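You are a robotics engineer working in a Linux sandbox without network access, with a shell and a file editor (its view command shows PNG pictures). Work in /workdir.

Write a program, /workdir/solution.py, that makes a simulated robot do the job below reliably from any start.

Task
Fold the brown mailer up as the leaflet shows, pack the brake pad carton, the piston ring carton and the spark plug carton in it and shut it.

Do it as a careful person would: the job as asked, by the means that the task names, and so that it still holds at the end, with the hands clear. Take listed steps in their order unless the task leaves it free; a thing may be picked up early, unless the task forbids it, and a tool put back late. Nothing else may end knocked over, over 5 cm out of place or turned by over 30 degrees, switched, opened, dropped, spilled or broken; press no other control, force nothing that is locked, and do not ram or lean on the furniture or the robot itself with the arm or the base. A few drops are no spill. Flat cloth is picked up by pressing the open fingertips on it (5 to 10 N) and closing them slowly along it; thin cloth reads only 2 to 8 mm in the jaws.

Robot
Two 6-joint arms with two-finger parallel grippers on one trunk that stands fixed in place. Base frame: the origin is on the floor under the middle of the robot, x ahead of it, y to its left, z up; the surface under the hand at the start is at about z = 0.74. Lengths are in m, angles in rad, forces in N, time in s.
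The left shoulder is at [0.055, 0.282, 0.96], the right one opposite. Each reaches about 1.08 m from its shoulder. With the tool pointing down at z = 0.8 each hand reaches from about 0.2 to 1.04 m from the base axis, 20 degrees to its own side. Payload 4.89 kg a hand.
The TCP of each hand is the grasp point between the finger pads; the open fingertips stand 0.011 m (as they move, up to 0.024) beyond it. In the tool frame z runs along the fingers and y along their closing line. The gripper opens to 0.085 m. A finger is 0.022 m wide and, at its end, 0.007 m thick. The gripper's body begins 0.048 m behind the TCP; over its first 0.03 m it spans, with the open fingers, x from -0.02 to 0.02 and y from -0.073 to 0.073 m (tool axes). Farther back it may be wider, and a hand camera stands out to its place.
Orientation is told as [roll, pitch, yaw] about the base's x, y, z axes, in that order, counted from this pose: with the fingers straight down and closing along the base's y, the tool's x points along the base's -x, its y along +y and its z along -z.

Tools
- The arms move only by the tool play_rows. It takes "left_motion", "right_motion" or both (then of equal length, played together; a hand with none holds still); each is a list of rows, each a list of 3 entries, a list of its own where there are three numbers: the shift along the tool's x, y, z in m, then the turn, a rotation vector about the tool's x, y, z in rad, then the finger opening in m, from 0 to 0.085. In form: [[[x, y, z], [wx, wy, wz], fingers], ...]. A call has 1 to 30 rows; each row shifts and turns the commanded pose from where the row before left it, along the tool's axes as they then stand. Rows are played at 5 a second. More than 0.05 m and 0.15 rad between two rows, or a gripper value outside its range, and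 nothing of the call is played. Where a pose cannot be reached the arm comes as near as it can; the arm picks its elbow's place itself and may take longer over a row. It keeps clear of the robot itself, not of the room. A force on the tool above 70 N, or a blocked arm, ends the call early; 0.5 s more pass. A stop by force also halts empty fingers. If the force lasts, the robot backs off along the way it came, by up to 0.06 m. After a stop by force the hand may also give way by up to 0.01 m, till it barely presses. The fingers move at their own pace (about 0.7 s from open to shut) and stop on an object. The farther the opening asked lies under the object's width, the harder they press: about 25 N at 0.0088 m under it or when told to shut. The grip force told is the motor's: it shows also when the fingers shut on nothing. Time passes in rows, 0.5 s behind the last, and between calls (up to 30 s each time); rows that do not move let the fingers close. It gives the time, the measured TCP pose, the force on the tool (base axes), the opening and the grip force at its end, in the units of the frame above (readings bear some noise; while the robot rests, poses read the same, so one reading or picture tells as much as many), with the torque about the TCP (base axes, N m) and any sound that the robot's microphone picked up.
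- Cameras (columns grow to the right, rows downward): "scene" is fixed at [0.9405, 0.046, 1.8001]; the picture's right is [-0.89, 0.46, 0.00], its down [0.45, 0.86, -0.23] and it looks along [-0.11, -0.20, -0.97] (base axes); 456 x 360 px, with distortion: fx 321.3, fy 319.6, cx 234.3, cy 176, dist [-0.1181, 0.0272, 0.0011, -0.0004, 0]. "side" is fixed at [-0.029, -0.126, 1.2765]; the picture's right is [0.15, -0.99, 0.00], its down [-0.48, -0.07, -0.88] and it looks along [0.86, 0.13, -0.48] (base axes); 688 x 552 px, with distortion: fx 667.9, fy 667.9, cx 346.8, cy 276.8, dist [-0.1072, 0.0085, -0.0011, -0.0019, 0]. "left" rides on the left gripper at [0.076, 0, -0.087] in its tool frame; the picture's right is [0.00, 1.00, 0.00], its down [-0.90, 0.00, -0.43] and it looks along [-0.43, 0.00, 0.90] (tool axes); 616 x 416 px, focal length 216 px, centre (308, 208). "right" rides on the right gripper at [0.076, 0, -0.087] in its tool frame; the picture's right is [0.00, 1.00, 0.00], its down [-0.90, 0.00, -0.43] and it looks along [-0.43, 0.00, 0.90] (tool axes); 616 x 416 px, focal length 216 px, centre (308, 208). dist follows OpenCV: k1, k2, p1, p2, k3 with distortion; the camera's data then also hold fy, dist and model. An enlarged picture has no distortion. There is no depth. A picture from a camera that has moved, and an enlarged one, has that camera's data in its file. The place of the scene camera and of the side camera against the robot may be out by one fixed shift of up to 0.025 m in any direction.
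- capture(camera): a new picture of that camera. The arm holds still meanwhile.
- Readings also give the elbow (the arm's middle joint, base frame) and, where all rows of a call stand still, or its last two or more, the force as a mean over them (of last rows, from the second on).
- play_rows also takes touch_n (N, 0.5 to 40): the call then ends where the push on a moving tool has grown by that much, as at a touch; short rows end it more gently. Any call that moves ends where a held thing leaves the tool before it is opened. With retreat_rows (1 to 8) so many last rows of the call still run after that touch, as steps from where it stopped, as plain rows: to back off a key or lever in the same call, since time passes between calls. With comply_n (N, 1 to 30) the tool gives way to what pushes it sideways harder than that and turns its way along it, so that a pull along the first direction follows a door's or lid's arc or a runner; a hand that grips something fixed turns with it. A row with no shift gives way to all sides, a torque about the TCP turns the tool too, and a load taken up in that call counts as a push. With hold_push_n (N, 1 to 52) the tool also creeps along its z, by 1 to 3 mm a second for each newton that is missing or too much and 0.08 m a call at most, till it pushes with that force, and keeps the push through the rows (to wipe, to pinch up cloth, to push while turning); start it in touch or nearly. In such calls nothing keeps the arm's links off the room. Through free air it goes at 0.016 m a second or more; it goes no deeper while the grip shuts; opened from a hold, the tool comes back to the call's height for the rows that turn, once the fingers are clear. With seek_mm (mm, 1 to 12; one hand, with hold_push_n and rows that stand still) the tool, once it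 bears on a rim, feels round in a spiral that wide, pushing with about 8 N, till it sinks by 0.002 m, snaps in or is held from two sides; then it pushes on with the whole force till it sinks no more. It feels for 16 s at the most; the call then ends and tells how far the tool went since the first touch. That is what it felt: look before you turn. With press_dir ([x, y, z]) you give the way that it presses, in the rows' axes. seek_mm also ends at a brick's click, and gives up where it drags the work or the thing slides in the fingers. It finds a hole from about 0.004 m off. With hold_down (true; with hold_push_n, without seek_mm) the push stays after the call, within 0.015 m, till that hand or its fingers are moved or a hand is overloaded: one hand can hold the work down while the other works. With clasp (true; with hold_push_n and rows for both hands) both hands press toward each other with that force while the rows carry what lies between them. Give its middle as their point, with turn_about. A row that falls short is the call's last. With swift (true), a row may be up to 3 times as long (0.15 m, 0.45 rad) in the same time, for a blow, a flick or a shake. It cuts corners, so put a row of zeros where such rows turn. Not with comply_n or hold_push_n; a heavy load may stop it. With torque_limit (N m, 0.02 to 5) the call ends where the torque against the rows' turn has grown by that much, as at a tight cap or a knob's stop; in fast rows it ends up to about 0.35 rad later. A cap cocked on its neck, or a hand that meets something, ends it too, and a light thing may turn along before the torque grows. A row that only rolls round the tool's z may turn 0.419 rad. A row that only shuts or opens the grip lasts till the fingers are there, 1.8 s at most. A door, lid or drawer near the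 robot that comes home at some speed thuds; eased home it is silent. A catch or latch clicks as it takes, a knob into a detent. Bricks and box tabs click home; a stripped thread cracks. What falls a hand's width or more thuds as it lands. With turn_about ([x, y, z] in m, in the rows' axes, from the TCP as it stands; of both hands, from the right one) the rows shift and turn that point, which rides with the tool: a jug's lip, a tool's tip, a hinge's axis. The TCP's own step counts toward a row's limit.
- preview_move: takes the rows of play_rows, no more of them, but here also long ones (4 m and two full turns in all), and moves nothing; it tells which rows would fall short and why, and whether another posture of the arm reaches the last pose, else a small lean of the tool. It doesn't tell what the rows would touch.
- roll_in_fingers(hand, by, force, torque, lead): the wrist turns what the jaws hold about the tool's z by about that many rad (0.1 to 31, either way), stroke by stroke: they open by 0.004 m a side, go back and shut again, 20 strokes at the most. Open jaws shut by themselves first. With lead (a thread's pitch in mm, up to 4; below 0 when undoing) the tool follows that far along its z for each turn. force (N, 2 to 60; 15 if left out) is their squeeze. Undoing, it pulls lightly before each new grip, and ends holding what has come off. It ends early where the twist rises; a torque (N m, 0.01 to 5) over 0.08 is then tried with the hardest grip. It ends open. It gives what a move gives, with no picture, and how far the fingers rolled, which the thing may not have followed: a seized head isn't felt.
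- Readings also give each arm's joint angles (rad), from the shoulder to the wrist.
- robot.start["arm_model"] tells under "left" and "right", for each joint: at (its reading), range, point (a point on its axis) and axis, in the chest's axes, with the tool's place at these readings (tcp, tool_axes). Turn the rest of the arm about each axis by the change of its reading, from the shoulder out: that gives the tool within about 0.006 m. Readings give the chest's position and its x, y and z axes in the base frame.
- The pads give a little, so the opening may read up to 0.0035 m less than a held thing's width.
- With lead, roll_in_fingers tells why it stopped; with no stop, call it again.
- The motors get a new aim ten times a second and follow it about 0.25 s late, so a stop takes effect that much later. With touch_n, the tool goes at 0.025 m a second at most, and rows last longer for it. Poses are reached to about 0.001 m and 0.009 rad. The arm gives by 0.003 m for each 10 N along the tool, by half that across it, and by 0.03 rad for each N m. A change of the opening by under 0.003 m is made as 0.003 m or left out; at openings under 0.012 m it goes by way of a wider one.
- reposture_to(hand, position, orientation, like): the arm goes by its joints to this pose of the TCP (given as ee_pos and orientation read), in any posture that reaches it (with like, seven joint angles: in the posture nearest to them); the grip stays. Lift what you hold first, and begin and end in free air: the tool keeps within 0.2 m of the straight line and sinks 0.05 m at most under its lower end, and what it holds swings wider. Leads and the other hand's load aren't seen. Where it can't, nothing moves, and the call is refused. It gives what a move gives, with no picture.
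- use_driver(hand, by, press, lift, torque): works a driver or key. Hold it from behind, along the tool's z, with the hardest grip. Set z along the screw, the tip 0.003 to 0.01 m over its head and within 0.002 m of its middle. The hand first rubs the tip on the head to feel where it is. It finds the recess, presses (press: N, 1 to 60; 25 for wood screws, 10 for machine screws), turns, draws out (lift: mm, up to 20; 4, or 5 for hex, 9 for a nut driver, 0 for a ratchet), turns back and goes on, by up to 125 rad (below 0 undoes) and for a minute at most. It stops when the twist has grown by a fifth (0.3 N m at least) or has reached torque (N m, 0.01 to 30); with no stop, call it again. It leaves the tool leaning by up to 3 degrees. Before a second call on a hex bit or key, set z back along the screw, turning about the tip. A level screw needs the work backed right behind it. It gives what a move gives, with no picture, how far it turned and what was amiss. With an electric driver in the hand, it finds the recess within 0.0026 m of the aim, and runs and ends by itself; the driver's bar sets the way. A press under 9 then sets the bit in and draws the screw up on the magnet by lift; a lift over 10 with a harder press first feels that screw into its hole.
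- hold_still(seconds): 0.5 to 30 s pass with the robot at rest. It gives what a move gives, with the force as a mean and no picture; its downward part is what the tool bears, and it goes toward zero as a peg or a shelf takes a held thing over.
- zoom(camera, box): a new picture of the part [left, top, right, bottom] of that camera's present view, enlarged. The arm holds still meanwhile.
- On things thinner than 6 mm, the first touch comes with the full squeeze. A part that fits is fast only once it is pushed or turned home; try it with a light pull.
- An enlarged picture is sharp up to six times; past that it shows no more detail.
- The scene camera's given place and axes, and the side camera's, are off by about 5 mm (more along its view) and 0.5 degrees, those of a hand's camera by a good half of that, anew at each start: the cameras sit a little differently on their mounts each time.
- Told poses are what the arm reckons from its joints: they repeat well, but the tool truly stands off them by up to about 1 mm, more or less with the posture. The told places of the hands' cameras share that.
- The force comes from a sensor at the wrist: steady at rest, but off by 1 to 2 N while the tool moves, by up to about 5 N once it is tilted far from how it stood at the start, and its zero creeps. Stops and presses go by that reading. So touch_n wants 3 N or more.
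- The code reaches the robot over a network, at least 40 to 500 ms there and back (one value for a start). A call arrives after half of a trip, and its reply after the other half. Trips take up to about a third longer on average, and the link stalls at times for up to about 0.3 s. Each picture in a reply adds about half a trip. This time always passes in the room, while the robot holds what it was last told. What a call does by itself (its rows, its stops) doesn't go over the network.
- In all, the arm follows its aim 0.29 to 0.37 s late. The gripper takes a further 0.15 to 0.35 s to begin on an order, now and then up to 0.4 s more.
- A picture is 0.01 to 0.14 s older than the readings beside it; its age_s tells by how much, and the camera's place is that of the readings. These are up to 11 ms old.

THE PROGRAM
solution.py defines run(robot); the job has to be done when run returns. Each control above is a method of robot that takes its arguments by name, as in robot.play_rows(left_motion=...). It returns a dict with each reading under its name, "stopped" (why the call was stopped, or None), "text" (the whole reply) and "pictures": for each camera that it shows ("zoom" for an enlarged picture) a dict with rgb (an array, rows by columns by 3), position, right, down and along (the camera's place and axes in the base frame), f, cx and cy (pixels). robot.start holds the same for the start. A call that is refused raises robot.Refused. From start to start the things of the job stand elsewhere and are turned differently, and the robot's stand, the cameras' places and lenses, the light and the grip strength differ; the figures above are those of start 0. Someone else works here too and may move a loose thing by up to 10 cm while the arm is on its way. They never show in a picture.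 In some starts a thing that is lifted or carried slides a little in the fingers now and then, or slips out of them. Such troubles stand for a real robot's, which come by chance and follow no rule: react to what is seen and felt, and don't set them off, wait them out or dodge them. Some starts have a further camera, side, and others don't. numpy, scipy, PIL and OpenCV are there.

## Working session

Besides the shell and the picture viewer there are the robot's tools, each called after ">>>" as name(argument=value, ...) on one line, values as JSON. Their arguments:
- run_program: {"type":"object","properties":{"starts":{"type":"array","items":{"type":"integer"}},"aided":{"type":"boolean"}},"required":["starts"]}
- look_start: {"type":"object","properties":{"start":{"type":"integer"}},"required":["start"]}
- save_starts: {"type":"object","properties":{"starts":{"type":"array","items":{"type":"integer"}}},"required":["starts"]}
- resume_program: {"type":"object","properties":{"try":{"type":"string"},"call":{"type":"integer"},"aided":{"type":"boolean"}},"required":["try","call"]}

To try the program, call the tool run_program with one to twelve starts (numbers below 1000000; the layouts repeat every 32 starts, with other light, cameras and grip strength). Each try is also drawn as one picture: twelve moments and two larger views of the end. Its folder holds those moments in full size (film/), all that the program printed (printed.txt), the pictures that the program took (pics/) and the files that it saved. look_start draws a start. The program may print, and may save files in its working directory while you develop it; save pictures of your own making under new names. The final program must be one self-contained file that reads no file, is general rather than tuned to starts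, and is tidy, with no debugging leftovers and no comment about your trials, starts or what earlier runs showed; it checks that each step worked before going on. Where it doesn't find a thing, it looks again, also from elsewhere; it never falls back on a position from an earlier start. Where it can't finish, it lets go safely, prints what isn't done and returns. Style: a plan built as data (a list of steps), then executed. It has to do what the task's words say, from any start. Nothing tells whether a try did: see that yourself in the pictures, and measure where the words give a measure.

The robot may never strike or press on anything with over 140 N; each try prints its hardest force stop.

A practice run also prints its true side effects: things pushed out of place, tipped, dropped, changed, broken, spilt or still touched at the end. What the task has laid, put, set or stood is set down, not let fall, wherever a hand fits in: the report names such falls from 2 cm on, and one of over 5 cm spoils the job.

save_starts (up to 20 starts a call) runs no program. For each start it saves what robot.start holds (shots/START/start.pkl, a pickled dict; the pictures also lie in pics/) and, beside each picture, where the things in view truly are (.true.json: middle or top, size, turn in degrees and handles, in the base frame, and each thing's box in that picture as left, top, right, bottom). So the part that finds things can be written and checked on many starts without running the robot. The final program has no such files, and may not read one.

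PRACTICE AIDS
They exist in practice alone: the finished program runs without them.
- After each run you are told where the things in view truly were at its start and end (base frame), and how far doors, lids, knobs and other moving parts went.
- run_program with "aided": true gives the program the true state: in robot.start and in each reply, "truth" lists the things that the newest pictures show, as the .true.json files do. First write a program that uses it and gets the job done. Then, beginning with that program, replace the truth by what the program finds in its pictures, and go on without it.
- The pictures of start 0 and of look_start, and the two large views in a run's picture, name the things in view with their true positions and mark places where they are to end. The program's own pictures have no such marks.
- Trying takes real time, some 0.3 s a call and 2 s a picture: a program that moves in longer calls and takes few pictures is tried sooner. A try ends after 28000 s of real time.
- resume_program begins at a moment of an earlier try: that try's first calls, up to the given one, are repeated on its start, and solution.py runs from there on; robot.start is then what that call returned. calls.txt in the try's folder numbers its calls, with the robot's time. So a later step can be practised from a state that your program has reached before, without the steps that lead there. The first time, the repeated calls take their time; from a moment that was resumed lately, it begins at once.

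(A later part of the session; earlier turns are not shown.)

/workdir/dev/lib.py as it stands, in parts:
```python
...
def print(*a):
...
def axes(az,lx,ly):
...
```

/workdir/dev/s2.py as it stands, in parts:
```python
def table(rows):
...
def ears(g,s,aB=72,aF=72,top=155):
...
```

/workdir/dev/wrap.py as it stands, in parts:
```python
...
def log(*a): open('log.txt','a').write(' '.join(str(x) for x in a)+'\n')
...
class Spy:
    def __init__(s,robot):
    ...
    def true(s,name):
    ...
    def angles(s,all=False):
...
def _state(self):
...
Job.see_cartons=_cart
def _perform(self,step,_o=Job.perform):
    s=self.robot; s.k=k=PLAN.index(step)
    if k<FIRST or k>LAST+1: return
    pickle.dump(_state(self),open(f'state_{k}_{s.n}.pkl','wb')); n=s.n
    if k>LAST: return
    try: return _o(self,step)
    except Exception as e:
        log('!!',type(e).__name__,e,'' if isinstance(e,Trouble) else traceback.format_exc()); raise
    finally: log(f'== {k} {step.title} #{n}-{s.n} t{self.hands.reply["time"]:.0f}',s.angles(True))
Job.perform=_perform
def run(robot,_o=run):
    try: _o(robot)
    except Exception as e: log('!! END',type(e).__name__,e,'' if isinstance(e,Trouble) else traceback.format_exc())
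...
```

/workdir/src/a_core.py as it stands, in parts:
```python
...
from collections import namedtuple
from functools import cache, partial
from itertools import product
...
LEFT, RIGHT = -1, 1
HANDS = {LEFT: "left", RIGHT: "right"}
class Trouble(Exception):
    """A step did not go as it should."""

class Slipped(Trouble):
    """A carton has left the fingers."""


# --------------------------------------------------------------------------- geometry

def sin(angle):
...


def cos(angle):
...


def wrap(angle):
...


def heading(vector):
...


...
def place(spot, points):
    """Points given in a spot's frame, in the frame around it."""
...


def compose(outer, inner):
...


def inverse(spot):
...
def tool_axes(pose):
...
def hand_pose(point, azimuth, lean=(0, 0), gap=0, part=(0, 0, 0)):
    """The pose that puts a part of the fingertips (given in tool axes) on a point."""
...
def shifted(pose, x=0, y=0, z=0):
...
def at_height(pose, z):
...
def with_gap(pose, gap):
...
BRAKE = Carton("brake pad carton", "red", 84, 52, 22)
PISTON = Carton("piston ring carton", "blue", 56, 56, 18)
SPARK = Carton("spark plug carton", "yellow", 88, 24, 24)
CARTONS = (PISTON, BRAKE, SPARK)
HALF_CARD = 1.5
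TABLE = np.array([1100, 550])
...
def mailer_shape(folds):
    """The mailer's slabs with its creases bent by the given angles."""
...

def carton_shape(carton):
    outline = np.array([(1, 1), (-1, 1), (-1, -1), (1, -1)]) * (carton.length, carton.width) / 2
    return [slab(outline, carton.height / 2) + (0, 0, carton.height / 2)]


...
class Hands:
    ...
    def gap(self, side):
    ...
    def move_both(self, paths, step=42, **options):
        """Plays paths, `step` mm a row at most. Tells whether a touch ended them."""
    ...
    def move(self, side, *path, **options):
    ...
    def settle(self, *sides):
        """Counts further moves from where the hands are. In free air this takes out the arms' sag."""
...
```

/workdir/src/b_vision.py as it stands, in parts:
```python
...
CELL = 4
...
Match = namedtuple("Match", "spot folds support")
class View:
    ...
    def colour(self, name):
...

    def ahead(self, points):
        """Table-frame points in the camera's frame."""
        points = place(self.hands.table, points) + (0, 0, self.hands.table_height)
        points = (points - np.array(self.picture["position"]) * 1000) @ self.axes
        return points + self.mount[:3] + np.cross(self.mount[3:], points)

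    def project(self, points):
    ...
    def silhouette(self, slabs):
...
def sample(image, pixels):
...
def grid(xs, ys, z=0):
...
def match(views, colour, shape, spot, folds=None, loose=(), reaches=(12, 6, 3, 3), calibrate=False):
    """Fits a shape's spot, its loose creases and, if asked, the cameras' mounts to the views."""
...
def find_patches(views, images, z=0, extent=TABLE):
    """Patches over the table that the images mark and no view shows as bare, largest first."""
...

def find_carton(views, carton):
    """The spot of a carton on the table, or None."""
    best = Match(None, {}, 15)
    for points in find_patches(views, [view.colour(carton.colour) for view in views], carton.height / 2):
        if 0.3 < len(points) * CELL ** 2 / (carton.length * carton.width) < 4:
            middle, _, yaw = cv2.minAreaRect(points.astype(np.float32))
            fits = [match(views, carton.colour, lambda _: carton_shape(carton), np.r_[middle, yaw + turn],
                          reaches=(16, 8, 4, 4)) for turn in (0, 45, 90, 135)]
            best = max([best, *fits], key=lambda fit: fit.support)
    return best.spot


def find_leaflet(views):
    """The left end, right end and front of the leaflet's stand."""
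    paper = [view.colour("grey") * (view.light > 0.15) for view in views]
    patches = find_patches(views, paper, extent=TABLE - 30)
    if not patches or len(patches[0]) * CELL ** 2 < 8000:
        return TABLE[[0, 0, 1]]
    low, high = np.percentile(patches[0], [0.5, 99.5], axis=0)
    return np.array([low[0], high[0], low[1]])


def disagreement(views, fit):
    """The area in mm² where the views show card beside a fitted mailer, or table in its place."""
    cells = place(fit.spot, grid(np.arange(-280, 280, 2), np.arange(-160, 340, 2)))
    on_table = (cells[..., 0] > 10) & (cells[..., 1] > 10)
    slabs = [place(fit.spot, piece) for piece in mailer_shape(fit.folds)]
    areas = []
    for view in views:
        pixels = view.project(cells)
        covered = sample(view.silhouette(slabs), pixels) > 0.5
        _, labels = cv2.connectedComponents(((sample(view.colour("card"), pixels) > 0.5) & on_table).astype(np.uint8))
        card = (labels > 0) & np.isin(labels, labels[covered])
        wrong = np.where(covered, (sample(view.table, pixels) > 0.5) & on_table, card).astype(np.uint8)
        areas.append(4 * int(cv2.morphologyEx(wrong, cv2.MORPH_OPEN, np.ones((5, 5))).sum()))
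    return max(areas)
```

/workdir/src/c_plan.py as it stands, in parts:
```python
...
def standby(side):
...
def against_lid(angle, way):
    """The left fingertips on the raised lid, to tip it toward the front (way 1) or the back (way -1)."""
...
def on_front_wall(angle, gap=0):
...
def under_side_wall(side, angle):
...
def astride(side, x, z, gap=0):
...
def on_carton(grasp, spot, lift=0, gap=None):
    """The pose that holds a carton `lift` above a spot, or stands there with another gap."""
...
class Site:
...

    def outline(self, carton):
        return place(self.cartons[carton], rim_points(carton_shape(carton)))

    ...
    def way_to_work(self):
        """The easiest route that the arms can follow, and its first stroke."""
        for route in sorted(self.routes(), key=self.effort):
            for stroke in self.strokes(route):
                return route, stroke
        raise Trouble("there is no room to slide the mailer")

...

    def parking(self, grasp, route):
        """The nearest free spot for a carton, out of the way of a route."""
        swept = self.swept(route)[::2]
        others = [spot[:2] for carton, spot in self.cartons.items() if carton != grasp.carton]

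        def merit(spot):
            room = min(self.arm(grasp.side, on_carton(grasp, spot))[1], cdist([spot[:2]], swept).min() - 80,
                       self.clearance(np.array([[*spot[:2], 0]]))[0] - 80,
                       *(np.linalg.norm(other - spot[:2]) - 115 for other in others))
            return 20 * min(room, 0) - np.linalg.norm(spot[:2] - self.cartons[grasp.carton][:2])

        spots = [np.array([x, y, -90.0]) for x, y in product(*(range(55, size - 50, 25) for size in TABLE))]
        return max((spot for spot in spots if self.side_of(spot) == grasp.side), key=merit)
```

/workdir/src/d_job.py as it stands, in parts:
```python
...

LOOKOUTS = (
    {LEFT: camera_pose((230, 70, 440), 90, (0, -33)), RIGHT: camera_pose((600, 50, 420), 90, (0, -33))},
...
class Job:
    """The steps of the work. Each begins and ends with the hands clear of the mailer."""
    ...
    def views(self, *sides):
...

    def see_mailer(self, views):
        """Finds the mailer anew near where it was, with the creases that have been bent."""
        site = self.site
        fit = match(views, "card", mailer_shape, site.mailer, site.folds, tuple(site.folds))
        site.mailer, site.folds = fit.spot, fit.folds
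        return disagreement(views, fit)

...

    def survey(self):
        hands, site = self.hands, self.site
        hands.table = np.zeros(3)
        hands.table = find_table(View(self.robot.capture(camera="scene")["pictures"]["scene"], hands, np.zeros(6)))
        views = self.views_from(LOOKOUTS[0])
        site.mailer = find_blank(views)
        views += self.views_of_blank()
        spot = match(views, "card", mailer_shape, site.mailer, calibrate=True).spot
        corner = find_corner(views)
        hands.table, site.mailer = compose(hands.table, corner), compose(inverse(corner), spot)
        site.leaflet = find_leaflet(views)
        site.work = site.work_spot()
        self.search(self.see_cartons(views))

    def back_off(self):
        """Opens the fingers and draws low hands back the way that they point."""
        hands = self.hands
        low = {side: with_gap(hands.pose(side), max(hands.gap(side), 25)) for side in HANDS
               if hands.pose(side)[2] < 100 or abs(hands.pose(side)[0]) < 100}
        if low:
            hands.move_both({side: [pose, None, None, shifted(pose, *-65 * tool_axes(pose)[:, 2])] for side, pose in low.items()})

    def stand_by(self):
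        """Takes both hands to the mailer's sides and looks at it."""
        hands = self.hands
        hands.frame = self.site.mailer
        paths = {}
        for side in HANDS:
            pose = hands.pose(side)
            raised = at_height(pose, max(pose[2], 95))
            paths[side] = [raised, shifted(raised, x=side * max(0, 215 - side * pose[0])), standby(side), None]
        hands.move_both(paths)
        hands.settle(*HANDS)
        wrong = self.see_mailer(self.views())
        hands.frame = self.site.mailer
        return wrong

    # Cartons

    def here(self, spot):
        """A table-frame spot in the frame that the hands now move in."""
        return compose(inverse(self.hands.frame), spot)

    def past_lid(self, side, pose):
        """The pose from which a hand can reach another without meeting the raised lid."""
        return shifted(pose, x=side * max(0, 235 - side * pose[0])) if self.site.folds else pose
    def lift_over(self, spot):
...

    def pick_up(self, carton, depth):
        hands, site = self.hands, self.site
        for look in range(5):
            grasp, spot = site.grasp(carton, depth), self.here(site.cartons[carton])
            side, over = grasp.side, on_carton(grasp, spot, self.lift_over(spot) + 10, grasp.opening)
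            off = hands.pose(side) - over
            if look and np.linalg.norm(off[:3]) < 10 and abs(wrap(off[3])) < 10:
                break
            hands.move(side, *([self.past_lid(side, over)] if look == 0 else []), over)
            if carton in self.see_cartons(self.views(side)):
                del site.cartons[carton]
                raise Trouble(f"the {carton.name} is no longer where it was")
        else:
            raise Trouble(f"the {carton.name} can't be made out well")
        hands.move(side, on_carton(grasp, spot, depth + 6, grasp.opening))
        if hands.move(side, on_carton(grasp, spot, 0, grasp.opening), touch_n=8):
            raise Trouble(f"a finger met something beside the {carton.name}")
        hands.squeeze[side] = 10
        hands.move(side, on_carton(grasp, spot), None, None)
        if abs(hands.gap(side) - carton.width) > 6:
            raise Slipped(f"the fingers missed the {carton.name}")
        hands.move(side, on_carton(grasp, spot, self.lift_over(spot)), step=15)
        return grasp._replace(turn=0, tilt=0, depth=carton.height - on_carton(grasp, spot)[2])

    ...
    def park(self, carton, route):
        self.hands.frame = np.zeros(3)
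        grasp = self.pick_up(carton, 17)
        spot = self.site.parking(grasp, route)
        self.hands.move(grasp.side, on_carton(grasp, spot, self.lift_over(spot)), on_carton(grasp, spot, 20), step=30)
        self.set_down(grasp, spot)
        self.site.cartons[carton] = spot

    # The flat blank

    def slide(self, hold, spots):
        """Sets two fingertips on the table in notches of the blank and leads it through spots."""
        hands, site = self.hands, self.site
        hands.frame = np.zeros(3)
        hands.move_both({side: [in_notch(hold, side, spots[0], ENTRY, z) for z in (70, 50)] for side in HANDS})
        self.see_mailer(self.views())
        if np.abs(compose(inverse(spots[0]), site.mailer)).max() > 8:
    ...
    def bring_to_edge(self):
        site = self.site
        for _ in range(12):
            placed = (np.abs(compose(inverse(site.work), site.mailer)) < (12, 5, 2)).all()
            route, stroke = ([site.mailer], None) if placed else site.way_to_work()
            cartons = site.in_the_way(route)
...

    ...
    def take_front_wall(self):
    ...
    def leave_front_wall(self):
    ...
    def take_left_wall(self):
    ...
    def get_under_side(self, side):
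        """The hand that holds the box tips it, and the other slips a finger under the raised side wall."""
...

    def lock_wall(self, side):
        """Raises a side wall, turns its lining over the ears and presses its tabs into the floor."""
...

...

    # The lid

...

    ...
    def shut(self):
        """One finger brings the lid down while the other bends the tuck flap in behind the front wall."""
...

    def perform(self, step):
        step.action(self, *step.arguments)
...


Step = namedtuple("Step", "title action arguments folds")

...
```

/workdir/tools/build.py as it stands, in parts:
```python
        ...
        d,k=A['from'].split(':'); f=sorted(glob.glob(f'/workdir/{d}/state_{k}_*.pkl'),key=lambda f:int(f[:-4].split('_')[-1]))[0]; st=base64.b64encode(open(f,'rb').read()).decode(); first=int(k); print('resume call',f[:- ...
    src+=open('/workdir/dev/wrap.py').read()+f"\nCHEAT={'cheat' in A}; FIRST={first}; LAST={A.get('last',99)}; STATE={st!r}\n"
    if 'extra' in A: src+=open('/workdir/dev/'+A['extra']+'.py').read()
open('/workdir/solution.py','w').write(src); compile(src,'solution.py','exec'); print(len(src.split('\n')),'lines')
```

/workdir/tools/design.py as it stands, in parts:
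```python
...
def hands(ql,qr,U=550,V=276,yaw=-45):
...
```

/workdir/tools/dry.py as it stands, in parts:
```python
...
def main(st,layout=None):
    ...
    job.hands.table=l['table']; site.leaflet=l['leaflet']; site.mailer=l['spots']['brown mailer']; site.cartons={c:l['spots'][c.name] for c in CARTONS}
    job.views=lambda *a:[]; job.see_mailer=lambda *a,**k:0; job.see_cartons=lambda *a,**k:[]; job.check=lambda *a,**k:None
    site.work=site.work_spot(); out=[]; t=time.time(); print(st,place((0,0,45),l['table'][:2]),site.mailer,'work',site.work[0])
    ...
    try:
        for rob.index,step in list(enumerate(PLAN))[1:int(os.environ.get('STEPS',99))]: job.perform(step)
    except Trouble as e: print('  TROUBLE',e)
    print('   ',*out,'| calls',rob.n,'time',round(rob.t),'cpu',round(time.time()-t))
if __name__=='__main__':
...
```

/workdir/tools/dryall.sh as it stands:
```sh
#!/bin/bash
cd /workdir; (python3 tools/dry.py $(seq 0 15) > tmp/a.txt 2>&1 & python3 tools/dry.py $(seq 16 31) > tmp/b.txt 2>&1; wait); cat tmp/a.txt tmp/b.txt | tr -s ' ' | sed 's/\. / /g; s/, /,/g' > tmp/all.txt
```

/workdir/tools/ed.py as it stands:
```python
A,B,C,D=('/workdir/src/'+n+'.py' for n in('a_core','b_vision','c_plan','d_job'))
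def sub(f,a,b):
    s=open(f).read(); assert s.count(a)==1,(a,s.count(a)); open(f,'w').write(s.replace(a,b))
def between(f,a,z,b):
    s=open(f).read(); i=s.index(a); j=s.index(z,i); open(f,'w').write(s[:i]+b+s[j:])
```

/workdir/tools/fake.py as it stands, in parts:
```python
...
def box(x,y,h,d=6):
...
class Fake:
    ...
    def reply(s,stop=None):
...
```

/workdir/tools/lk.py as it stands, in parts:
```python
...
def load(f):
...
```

```bash
cd /workdir && python3 - <<'EOF'
exec(open('tools/ed.py').read())
s=open(B).read(); i=s.index('def disagreement')
open(B,'w').write(s[:i]+'''def follow_mailer(views, spot, folds):
    """Walks from a spot to the one where the mailer's shape covers the most card and the least table."""
    slabs = mailer_shape(folds)
    gains = [view.colour("card") * view.over_table() - view.table for view in views]

    @cache
    def gain(at):
        laid = [place(at, piece) for piece in slabs]
        return sum(image[view.silhouette(laid) > 0].sum() for view, image in zip(views, gains))

    spot, ways = tuple(spot), np.array([way for way in product((0, 1, -1), repeat=3)]) / (1, 1, 3)
    for step in (40, 20, 10, 5):
        last = None
        while spot != last:
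            last, spot = spot, max(map(tuple, spot + step * ways), key=gain)
    return np.array(spot)


def measure_fold(views, spot, folds, name, angles):
    """The angle of one crease at which the mailer's edges lie best on edges in the views."""
    grains = [view.grain() for view in views]

    def evidence(angle):
        panels = [place(spot, piece.mean(axis=0)) for piece in mailer_shape({**folds, name: angle})]
        edges = np.hstack([np.linspace(panel[:-1], panel[1:], 14)[1:-1] for panel in panels])
        middles = np.vstack([np.tile(panel.mean(axis=0), (len(panel) - 1, 1)) for panel in panels])
        total = 0
        for view, grain in zip(views, grains):
            pixels = view.project(edges)
            twice = 2 * heading((pixels[-1] - pixels[0]).T)
            total += (sample(grain, pixels) * np.c_[cos(twice), sin(twice)]).sum(axis=2) \\
                - sample(view.table, view.project(0.75 * edges + 0.25 * middles))
        return total.sum(axis=0) @ np.linalg.norm(edges[-1] - edges[0], axis=1)

    return max(angles, key=evidence)


''')
sub(B,'''    def ahead(self, points):''','''    def grain(self):
        """Along edges on or beside card, the cosine and sine of twice their direction."""
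        image = cv2.GaussianBlur(np.dstack([self.light, self.tint[..., 0]]), (0, 0), 1)
        dy, dx = np.gradient(image, axis=(0, 1))
        tensor = cv2.GaussianBlur(np.stack([dy ** 2 - dx ** 2, -2 * dx * dy, dx ** 2 + dy ** 2], 2).sum(axis=3), (0, 0), 1)
        return tensor[..., :2] / (tensor[..., 2:] + 0.02 ** 2) * cv2.dilate(self.colour("card"), np.ones((9, 9)))[..., None]

    def over_table(self):
        """The pixels that have the table top behind whatever they show."""
        lens = self.picture
        rays = (grid(*map(np.arange, self.table.shape[::-1]), lens["f"]) - (lens["cx"], lens["cy"], 0)) @ self.axes.T
        camera = np.array(lens["position"]) * 1000
        ground = camera + rays * (camera[2] - self.hands.table_height) / np.maximum(-rays[..., 2:], 1)
        ground = place(inverse(self.hands.table), ground)[..., :2]
        return ((ground > 0) & (ground < TABLE)).all(axis=2)

    def ahead(self, points):''')
EOF
cat > tmp/v3.py <<'EOF'
exec(open('/workdir/tools/lk.py').read())
rng=np.random.default_rng(0)
for f in sorted(glob.glob('/workdir/runs/044_start[06]/look*.pkl')+glob.glob('/workdir/runs/050*/look*.pkl')):
    d=pickle.load(open(f,'rb'))
    if len(d['pics'])<2 or d['step']<1: continue
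    d=load(f); spot=d['true']('brown mailer'); F={k:v for k,v in d['folds'].items() if v>20}; o=[]
    if F.get('back',0)>100: F['back']=90
    t=time.time()
    for k in range(4):
        a=rng.uniform(0,360); g=spot+(100*cos(a),100*sin(a),rng.uniform(-20,20)) if k else spot
        o.append(compose(inverse(spot),follow_mailer(d['views'],g,F)).round().astype(int))
    m=[v.silhouette([place(spot,p) for p in mailer_shape(F)])>0 for v in d['views']]
    print(f[14:-4],d['caller'],d['step'],*o,f'{(time.time()-t)/4:.1f}s','bare %.3f'%np.concatenate([v.table[k] for v,k in zip(d['views'],m)]).mean())
EOF
python3 tmp/v3.py
```

```text
044_start0/look_022 views_from 1 [0 0 0] [3 0 0] [-1  0 -1] [ 1 -2 -1] 0.3s bare 0.016
044_start0/look_035 views_from 1 [0 0 0] [-1 -2 -1] [ 1 -1 -2] [-3  1  0] 0.3s bare 0.015
044_start0/look_038 slide 1 [0 0 0] [ 0 -1  0] [-1 -1 -1] [ 3 -3 -1] 0.3s bare 0.072
044_start0/look_047 views_from 1 [0 0 0] [-3 -3 -1] [ 0 -1  0] [ 0 -2 -1] 0.3s bare 0.008
044_start0/look_050 stand_by 1 [0 0 0] [ 1 -1 -1] [-2 -1  0] [-3  2 -1] 0.3s bare 0.006
044_start0/look_063 stand_by 2 [0 0 0] [ 0 -1  1] [ 2  0 -1] [ 0 -3  0] 0.3s bare 0.009
044_start0/look_075 stand_by 3 [0 0 0] [ 3  0 -1] [ 2  1 -1] [-2  0  0] 0.3s bare 0.011
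044_start0/look_087 stand_by 4 [0 0 0] [-2 -2  0] [ 1  0 -1] [-2  1 -1] 0.3s bare 0.009
044_start0/look_099 stand_by 5 [0 0 0] [-1 -1 -1] [ 0 -3  0] [2 0 0] 0.3s bare 0.009
044_start0/look_112 stand_by 6 [0 0 0] [0 0 0] [ 1  0 -1] [-1  0 -1] 0.3s bare 0.011
044_start6/look_020 views_from 1 [0 0 0] [ 0 -1  1] [-2 -1  0] [-1  0  0] 0.3s bare 0.010
044_start6/look_033 views_from 1 [0 0 0] [1 1 0] [0 0 0] [-2  0  0] 0.3s bare 0.010
044_start6/look_036 slide 1 [0 0 0] [0 0 0] [ 39  66 -45] [ 2 -3  0] 0.3s bare 0.026
050_start4/look_058 stand_by 3 [0 0 0] [ 0 -1  0] [-1 -2  0] [-1 -5  1] 0.3s bare 0.029
050_start4/look_070 stand_by 4 [0 0 0] [-1  0  1] [ 1 -1  0] [-1 -1  1] 0.3s bare 0.023
050_start4/look_082 stand_by 5 [0 0 0] [1 0 1] [2 0 1] [ 0 -1 -1] 0.3s bare 0.018
050_start4/look_094 stand_by 6 [0 0 0] [-1  0  0] [ 0 -3  0] [1 0 0] 0.3s bare 0.014
050_start4/look_118 stand_by 7 [0 0 0] [-1 -2  1] [-2 -1  1] [-1  0  0] 0.3s bare 0.019
050_start4/look_136 stand_by 8 [ 0 -5  0] [ 10   9 -35] [ 1 -3  0] [ 1 -3  1] 0.3s bare 0.035
```

```bash
cd /workdir && python3 - <<'EOF'
exec(open('tools/ed.py').read())
sub(B,'''            last, spot = spot, max(map(tuple, spot + step * ways), key=gain)
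    return np.array(spot)
''','''            last, spot = spot, max(map(tuple, spot + step * ways), key=gain)
    return Match(np.array(spot), folds, gain(spot))
''')
between(B,'def find_carton','def find_leaflet','''def find_carton(views, carton, ground):
    """The spot of a carton, or None. `ground` tells the height of what a point has under it."""
    best = Match(None, {}, 15)
    for points in find_patches(views, [view.colour(carton.colour) for view in views], carton.height / 2):
        if 0.3 < len(points) * CELL ** 2 / (carton.length * carton.width) < 4:
            middle, _, yaw = cv2.minAreaRect(points.astype(np.float32))
            slabs = carton_shape(carton, ground(middle))
            fits = [match(views, carton.colour, lambda _: slabs, np.r_[middle, yaw + turn], reaches=(16, 8, 4, 4))
                    for turn in (0, 45, 90, 135)]
            best = max([best, *fits], key=lambda fit: fit.support)
    return best.spot


''')
sub(A,'def carton_shape(carton):','def carton_shape(carton, ground=0):')
sub(A,'(0, 0, carton.height / 2)]','(0, 0, ground + carton.height / 2)]')
sub(A,'CARTONS = (PISTON, BRAKE, SPARK)','CARTONS = (BRAKE, PISTON, SPARK)')
sub(A,'''class Slipped(Trouble):
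    """A carton has left the fingers."""


''','')
sub(A,'raise Slipped(','raise Trouble(')
sub(C,'''    def outline(self, carton):''','''    def in_box(self, spot):
        return bool(self.folds) and (np.abs(place(inverse(self.mailer), spot[:2])) < (90, 58)).all()

    def ground(self, spot):
        return 2 * HALF_CARD * self.in_box(spot)

    def outline(self, carton):''')
between(D,'    def see_mailer','    def survey','''    def see_mailer(self, views, bent=()):
        """Finds the mailer anew, and measures the creases that should have been bent to the given angles."""
        site, bent = self.site, dict(bent)

        def measured(spot):
            folds = {**site.folds, **bent}
            for name, angle in bent.items():
                low, high = sorted((site.folds.get(name, 0), angle))
                folds[name] = measure_fold(views, spot, folds, name, np.arange(low - 9, high + 12, 3))
            return folds

        def fitted(spot, folds):
            return match(views, "card", mailer_shape, spot, folds, [name for name in ("front", "back", "lid") if name in folds])

        guesses = [follow_mailer(views, site.mailer, folds) for folds in (measured(site.mailer), {**site.folds, **bent})]
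        spot = fitted(*max(guesses, key=lambda guess: guess.support)[:2]).spot
        fit = fitted(spot, measured(spot))
        if fit.support < 30:
            raise Trouble("the mailer can't be made out")
        site.mailer, site.folds = fit.spot, fit.folds
        return fit.support

    def see_cartons(self, views, cartons=CARTONS):
        """Notes where the views show cartons, and returns those that they don't show."""
        spots = {carton: find_carton(views, carton, self.site.ground) for carton in cartons}
        self.site.cartons.update({carton: spot for carton, spot in spots.items() if spot is not None})
        return [carton for carton, spot in spots.items() if spot is None]

    def search(self):
        """Looks from one place after another for the cartons whose spots aren't known."""
        lost = [carton for carton in CARTONS if carton not in self.site.cartons]
        looks = [partial(self.views_from, poses) for poses in LOOKOUTS]
        if self.site.folds:
            looks = [partial(self.view_of_inside, LEFT), self.stand_by, *looks]
        for look in looks:
            lost = lost and self.see_cartons(look(), lost)
        if lost:
            raise Trouble(f"the {lost[0].name} is not in sight")

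''')
sub(D,'''        self.search(self.see_cartons(views))
''','''        self.see_cartons(views)
        self.search()
''')
between(D,'    def back_off','    # Cartons','''    def stand_by(self):
        """Takes both hands to the mailer's sides and returns their views."""
        hands = self.hands
        hands.frame = self.site.mailer
        paths = {}
        for side in HANDS:
            pose = hands.pose(side)
            raised = at_height(pose, max(pose[2], 95))
            paths[side] = [raised, shifted(raised, x=side * max(0, 215 - side * pose[0])), standby(side), None]
        hands.move_both(paths)
        hands.settle(*HANDS)
        return self.views()

    def view_of_inside(self, side):
        above = hand_pose((0, -10, 100), -90, (0, -8), 60)
        outside = abs(self.hands.pose(side)[0]) > 100
        self.hands.move(side, *([shifted(above, x=215 * side)] if outside else []), above, None)
        return self.views(side)

''')
between(D,'    def pick_up','    # The flat blank','''    def holding(self, grasp, spot, lift=0, gap=None):
        """The pose on a carton above a table-frame spot, in the frame that the hands now move in."""
        return on_carton(grasp, self.here(spot), self.site.ground(spot) + lift, gap)

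    def check_grip(self, grasp):
        if abs(self.hands.gap(grasp.side) - grasp.carton.width) > 6:
            raise Trouble(f"the {grasp.carton.name} is not between the fingers")

    def pick_up(self, carton, depth):
        hands, site = self.hands, self.site
        for look in range(5):
            grasp, spot = site.grasp(carton, depth), site.cartons.pop(carton)
            side, lift = grasp.side, self.lift_over(self.here(spot))
            over = self.holding(grasp, spot, lift + 10, grasp.opening)
            off = hands.pose(side) - over
            if look and np.linalg.norm(off[:3]) < 10 and abs(wrap(off[3])) < 10:
                break
            hands.move(side, *([self.past_lid(side, over)] if look == 0 else []), over, None)
            hands.settle(side)
            if carton in self.see_cartons(self.views(side)):
                raise Trouble(f"the {carton.name} is no longer where it was")
        else:
            raise Trouble(f"the {carton.name} can't be made out well")
        hands.move(side, self.holding(grasp, spot, depth + 6, grasp.opening))
        if hands.move(side, self.holding(grasp, spot, 0, grasp.opening), touch_n=8):
            raise Trouble(f"a finger met something beside the {carton.name}")
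        hands.squeeze[side] = 10
        hands.move(side, self.holding(grasp, spot), None, None)
        self.check_grip(grasp)
        hands.move(side, self.holding(grasp, spot, lift), step=15)
        return grasp._replace(turn=0, tilt=0, depth=carton.height - on_carton(grasp, spot)[2])

    def set_down(self, grasp, spot):
        hands, side, carton = self.hands, grasp.side, grasp.carton
        self.check_grip(grasp)
        hands.move(side, self.holding(grasp, spot, -0.5), touch_n=5)
        pose = with_gap(hands.pose(side), carton.width + 4)
        hands.squeeze[side] = 0
        hands.move(side, pose, None, None)
        hands.move(side, at_height(pose, max(pose[2], 30)), at_height(pose, 85), step=20)
        self.site.cartons[carton] = spot

    def park(self, carton, route):
        self.hands.frame = np.zeros(3)
        grasp = self.pick_up(carton, 17)
        spot = self.site.parking(grasp, self.hands.pose(grasp.side)[:2], route)
        self.hands.move(grasp.side, self.holding(grasp, spot, self.lift_over(spot)), self.holding(grasp, spot, 20), step=30)
        self.set_down(grasp, spot)

''')
sub(C,'def parking(self, grasp, route):','def parking(self, grasp, start, route):')
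sub(C,'[spot[:2] for carton, spot in self.cartons.items() if carton != grasp.carton]','[spot[:2] for spot in self.cartons.values()]')
sub(C,'self.cartons[grasp.carton][:2])','start)')
sub(D,'''        for _ in range(12):
            placed''','''        for _ in range(12):
            self.search()
            placed''')
between(D,'    def lock_wall','    # The lid','''    def roll_over(self, side):
        """Raises a side wall and turns its lining over the ears. The fingers end astride the wall."""
        hands, lining = self.hands, partial(on_lining, side)
        hands.move(side, *(under_side_wall(side, angle) for angle in (45, 60, 75, 88)), None, step=15)
        hands.move(side, lining(-8, 40, 50, 55), lining(10, 40, 46, 55), lining(35, 41, 42, 55), lining(55, 44, 38, 57),
                   None, step=10)
        hands.move(side, lining(80, 47, 34, 60), lining(95, 49, 28, 58), lining(110, 49, 22, 53), lining(125, 49, 12, 45),
                   astride(side, 81, 20, 38), astride(side, 85, 12, 30), None, step=10)

    def pinch_lining(self, side):
        """Squeezes the lining against its wall, which brings the tabs to their slots."""
        hands = self.hands
        for _ in range(3):
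            hands.move(side, astride(side, 89, 10, 22), astride(side, 92.5, 10, 15), astride(side, 95, 11), None, None, step=10)
            closed = hands.gap(side) < 12
            hands.move(side, astride(side, 95 if closed else 88, 11, 30), None, None)
            if closed:
                break
        hands.move(side, astride(side, 95, 72, 30), None)

    def seat_tabs(self, side):
        hands, clicks = self.hands, self.hands.clicks
        hands.move(side, astride(side, 91, 70), None, None)
        for z in (46, 40):
            hands.move(side, astride(side, 91, 60))
            hands.move(side, astride(side, 91, z), None, step=4)
            seated = hands.clicks > clicks or hands.pose(side, measured=True)[2] < 55
            hands.move(side, astride(side, 91, 70))
            if seated:
                self.site.folds.update({f"{HANDS[side]} {part}": 90 for part in ("front ear", "back ear", "rim", "lining")})
                return
        raise Trouble(f"the {HANDS[side]} wall's tabs did not click home")

    def set_back_wall(self):
        hands, slope = self.hands, self.site.folds["back"]
        way = 1 if slope < UPRIGHT else -1
        ready = against_lid(slope - 10 * way, way)
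        hands.move(LEFT, shifted(ready, x=-130), ready, None)
        hands.settle(LEFT)
        hands.move(LEFT, against_lid(UPRIGHT + 1.5 * way, way), None, None, step=6)
        hands.move(LEFT, ready, shifted(ready, x=-150), standby(LEFT))

    def lock_wall(self, side):
        """The other hand holds the box. The lining only fits between upright front and back walls."""
        hands = self.hands
        if side == LEFT:
            self.take_front_wall()
            self.set_back_wall()
            hands.move(RIGHT, on_front_wall(UPRIGHT))
        else:
            self.take_left_wall()
        if self.site.folds.get(f"{HANDS[side]} wall", 0) < 75:
            self.get_under_side(side)
            self.roll_over(side)
        else:
            hands.move(side, *(astride(side, x, z, 40) for x, z in ((190, 120), (85, 80), (85, 12))), step=25)
        self.pinch_lining(side)
        if side == RIGHT:
            hands.move(LEFT, with_gap(hands.pose(LEFT), 30), None)
        self.seat_tabs(side)
        if side == LEFT:
            self.leave_front_wall()

    # Packing

    def find_inside(self, carton, side):
        """Looks into the box, and returns a carton's spot in it with the turn counted from its proper one."""
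        if carton in self.see_cartons(self.view_of_inside(side)):
            del self.site.cartons[carton]
            raise Trouble(f"the {carton.name} is not in the box")
        x, y, yaw = self.here(self.site.cartons[carton])
        period = 90 if carton.length == carton.width else 180
        return x, y, (yaw + 90 + period / 2) % period - period / 2

    def carry_in(self, carton, depth, x):
        hands = self.hands
        inside = self.site.in_box(self.site.cartons[carton])
        grasp = self.pick_up(carton, depth)
        side, spot = grasp.side, np.array([x, 3, -90])
        gate = on_carton(grasp, (235 * side, -5, -90), max(50, self.lift_over(hands.pose(side))))
        way_in = [] if inside else [self.past_lid(side, hands.pose(side)), gate, on_carton(grasp, (165 * side, -5, -90), 72)]
        hands.move(side, *way_in, on_carton(grasp, spot, 72), None, on_carton(grasp, spot, 40), step=30)
        self.set_down(grasp, compose(self.site.mailer, spot))
        return side

    def push(self, side, carton, start, x):
        """Slides a carton along the box to x with a fingertip."""
        hands, way, z = self.hands, np.sign(x - start[0]), carton.height - 4

        def finger(middle, z):
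            return hand_pose((middle - way * (carton.width / 2 + 13), start[1], z), -90, (0, -8))

        hands.move(side, finger(start[0] - 5 * way, 70), None, None, finger(start[0] - 5 * way, 35))
        if hands.move(side, finger(start[0] - 5 * way, z), touch_n=6):
            raise Trouble(f"there is no room for a finger beside the {carton.name}")
        hands.move(side, finger(x, z), None, None, finger(x - 8 * way, z), None, step=6)
        hands.move(side, finger(x - 8 * way, 85))

    def pack(self, carton, depth, drop, final):
        """Sets a carton down at x = `drop`, where the fingers fit in, and pushes it on to x = `final`."""
        site = self.site
        if len(site.cartons) < len(CARTONS):
            self.search()
            self.see_mailer(self.stand_by())
        side = LEFT if site.in_box(site.cartons[carton]) else self.carry_in(carton, depth, drop)
        for _ in range(4):
            x, y, turn = self.find_inside(carton, side)
            if abs(turn) > 15 or abs(y - 3) > 54 - carton.length / 2 or not min(drop, final) - 20 < x < max(drop, final) + 20:
                self.see_mailer(self.stand_by())
                side = self.carry_in(carton, depth, drop)
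            elif (final - x) * np.sign(final - drop) > 2.5:
                self.push(side, carton, (x, y), final)
            else:
                return
        raise Trouble(f"the {carton.name} does not come to lie in its place")

''')
between(D,'    def perform','Step = namedtuple','''    # Carrying out steps

    def let_go(self):
        """Sets down what the hands carry, frees what they hold and draws them back the way that they point."""
        hands = self.hands
        for side in sorted(HANDS, key=lambda side: side == hands.holding_down):
            hands.settle(side)
            gripping = hands.gap(side) > hands.opening[side] - hands.squeeze[side] + 1.5
            if gripping and hands.squeeze[side]:
                hands.move(side, at_height(hands.pose(side), 0), touch_n=5)
            hands.squeeze[side] = 0
            if gripping:
                hands.move(side, with_gap(hands.pose(side), min(hands.gap(side) + 10, 85)), None, None)
            pose = hands.pose(side)
            if pose[2] < 200:
                hands.move(side, shifted(pose, *-70 * tool_axes(pose)[:, 2]), step=20)
        hands.holding_down = None

    def check(self, step):
        """Looks at the mailer, and returns the step's creases that are not as they should be."""
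        if step.action is Job.survey:
            return []
        self.see_mailer(self.stand_by(), {name: np.mean(span) for name, span in step.folds.items()})
        return [name for name, (low, high) in step.folds.items() if not low <= self.site.folds[name] <= high]

    def perform(self, step):
        """Tries a step until it has worked. Returns None then, or else the last trouble."""
        trouble = None
        for _ in range(TRIES):
            try:
                if trouble:
                    self.let_go()
                    self.check(step)
                step.action(self, *step.arguments)
                for name in self.check(step):
                    raise Trouble(f"the crease of the {name} panel stands at {self.site.folds[name]:.0f} degrees")
                return None
            except (Trouble, self.robot.Refused) as error:
                trouble = error
        return trouble


''')
s=open(D).read(); i=s.index('Step = namedtuple')
open(D,'w').write(s[:i]+'''# A step's `folds` are the ranges that creases have to be seen in when it is done.
Step = namedtuple("Step", "title action arguments folds")

PLAN = [
    Step("find the things", Job.survey, (), {}),
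    Step("slide the mailer to the table's edge", Job.bring_to_edge, (), {}),
    Step("raise the back wall", Job.raise_back_wall, (), {"back": (48, 72)}),
    Step("crease the back wall", Job.crease_back_wall, (), {"back": (87, 100)}),
    Step("raise the front wall", Job.raise_front_wall, (), {"front": (55, 85)}),
    Step("fold in the right ears", Job.fold_right_ears, (),
         {"back": (60, 100), "front": (40, 80), "right back ear": (75, 100), "right front ear": (75, 100)}),
    Step("fold in the left ears", Job.fold_left_ears, (),
         {"front": (55, 85), "left back ear": (75, 100), "left front ear": (75, 100)}),
    Step("roll the left wall over and lock it", Job.lock_wall, (LEFT,),
         {"back": (80, 96), "front": (78, 98), "left wall": (80, 100)}),
    Step("roll the right wall over and lock it", Job.lock_wall, (RIGHT,), {"right wall": (80, 100)}),
    Step("pack the brake pad carton", Job.pack, (BRAKE, 16, 29, 53), {}),
    Step("pack the piston ring carton", Job.pack, (PISTON, 14, -27, -51), {}),
    Step("pack the spark plug carton", Job.pack, (SPARK, 9, 1, 1), {}),
    Step("fold the lid's right wing", Job.fold_wing, (RIGHT,), {"right wing": (80, 104)}),
    Step("fold the lid's left wing", Job.fold_wing, (LEFT,), {"left wing": (80, 104)}),
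    Step("fold the tuck flap", Job.fold_tuck, (), {"tuck": (35, 70)}),
    Step("shut the lid", Job.shut, (), {"lid": (86, 96)}),
]


def run(robot):
    job = Job(robot)
    for number, step in enumerate(PLAN):
        trouble = job.perform(step)
        if trouble:
            with suppress(Trouble, robot.Refused):
                job.let_go()
            print(f"Stopped: {trouble}.")
            print("Not done: " + "; ".join(step.title for step in PLAN[number:]) + ".")
            return
    print("The mailer is folded, packed and shut.")
''')
sub(A,'from functools','from contextlib import suppress\nfrom functools')
sub(D,'''LOOKOUTS = (''','''TRIES = 4
UPRIGHT = 88
LOOKOUTS = (''')
between('dev/wrap.py','def _perform','def run(','''def _perform(self,step,_o=Job.perform):
    s=self.robot; s.k=k=PLAN.index(step)
    if k<FIRST or k>LAST+1: return
    pickle.dump(_state(self),open(f'state_{k}_{s.n}.pkl','wb')); n=s.n
    if k>LAST: return
    try: return _o(self,step)
    finally: log(f'== {k} {step.title} #{n}-{s.n} t{self.hands.reply["time"]:.0f}',s.angles(True))
Job.perform=_perform
def _ti(self,m): Exception.__init__(self,m); log('!! Trouble',m)
Trouble.__init__=_ti
''')
sub('tools/build.py','''    if 'extra' in A''','''    if 'tries' in A: src+=f"TRIES={A['tries']}\\n"
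    if 'extra' in A''')
sub('tools/dry.py','''job.views=lambda *a:[]; job.see_mailer=lambda *a,**k:0; job.see_cartons=lambda *a,**k:[]; job.check=lambda *a,**k:None''',
'''true=dict(site.cartons); job.views=lambda *a:[]; job.see_mailer=lambda v,b=():site.folds.update(b)
    def sc(*a): true.update(site.cartons); site.cartons.update(true); return []
    job.see_cartons=sc; ps=job.push
    job.push=lambda side,c,st,x:(ps(side,c,st,x),site.cartons.update({c:compose(site.mailer,(x,3,-90))}))''')
sub('tools/dry.py','''[1:int(os.environ.get('STEPS',99))]: job.perform(step)''','''[1:int(os.environ.get('STEPS',99))]:
            e=job.perform(step)
            if e: raise e''')
EOF
python3 tools/dry.py 4 && python3 tools/build.py dev from=runs/051_start4:9
```

```text
4 [150. 200.] [431. 115.  -2.] work 420.0
  #48 t124 stand_by:1026<check:1413 mailer 2
  #57 t150 stand_by:1026<check:1413 q7 25 mailer 2
    park yellow->[680. 230.] slide[(-120, 122, 0, 0), (120, 122, 0, 0)]->[420.  73.   0.] | calls 191 time 440 cpu 7
resume call 136
1572 lines
```

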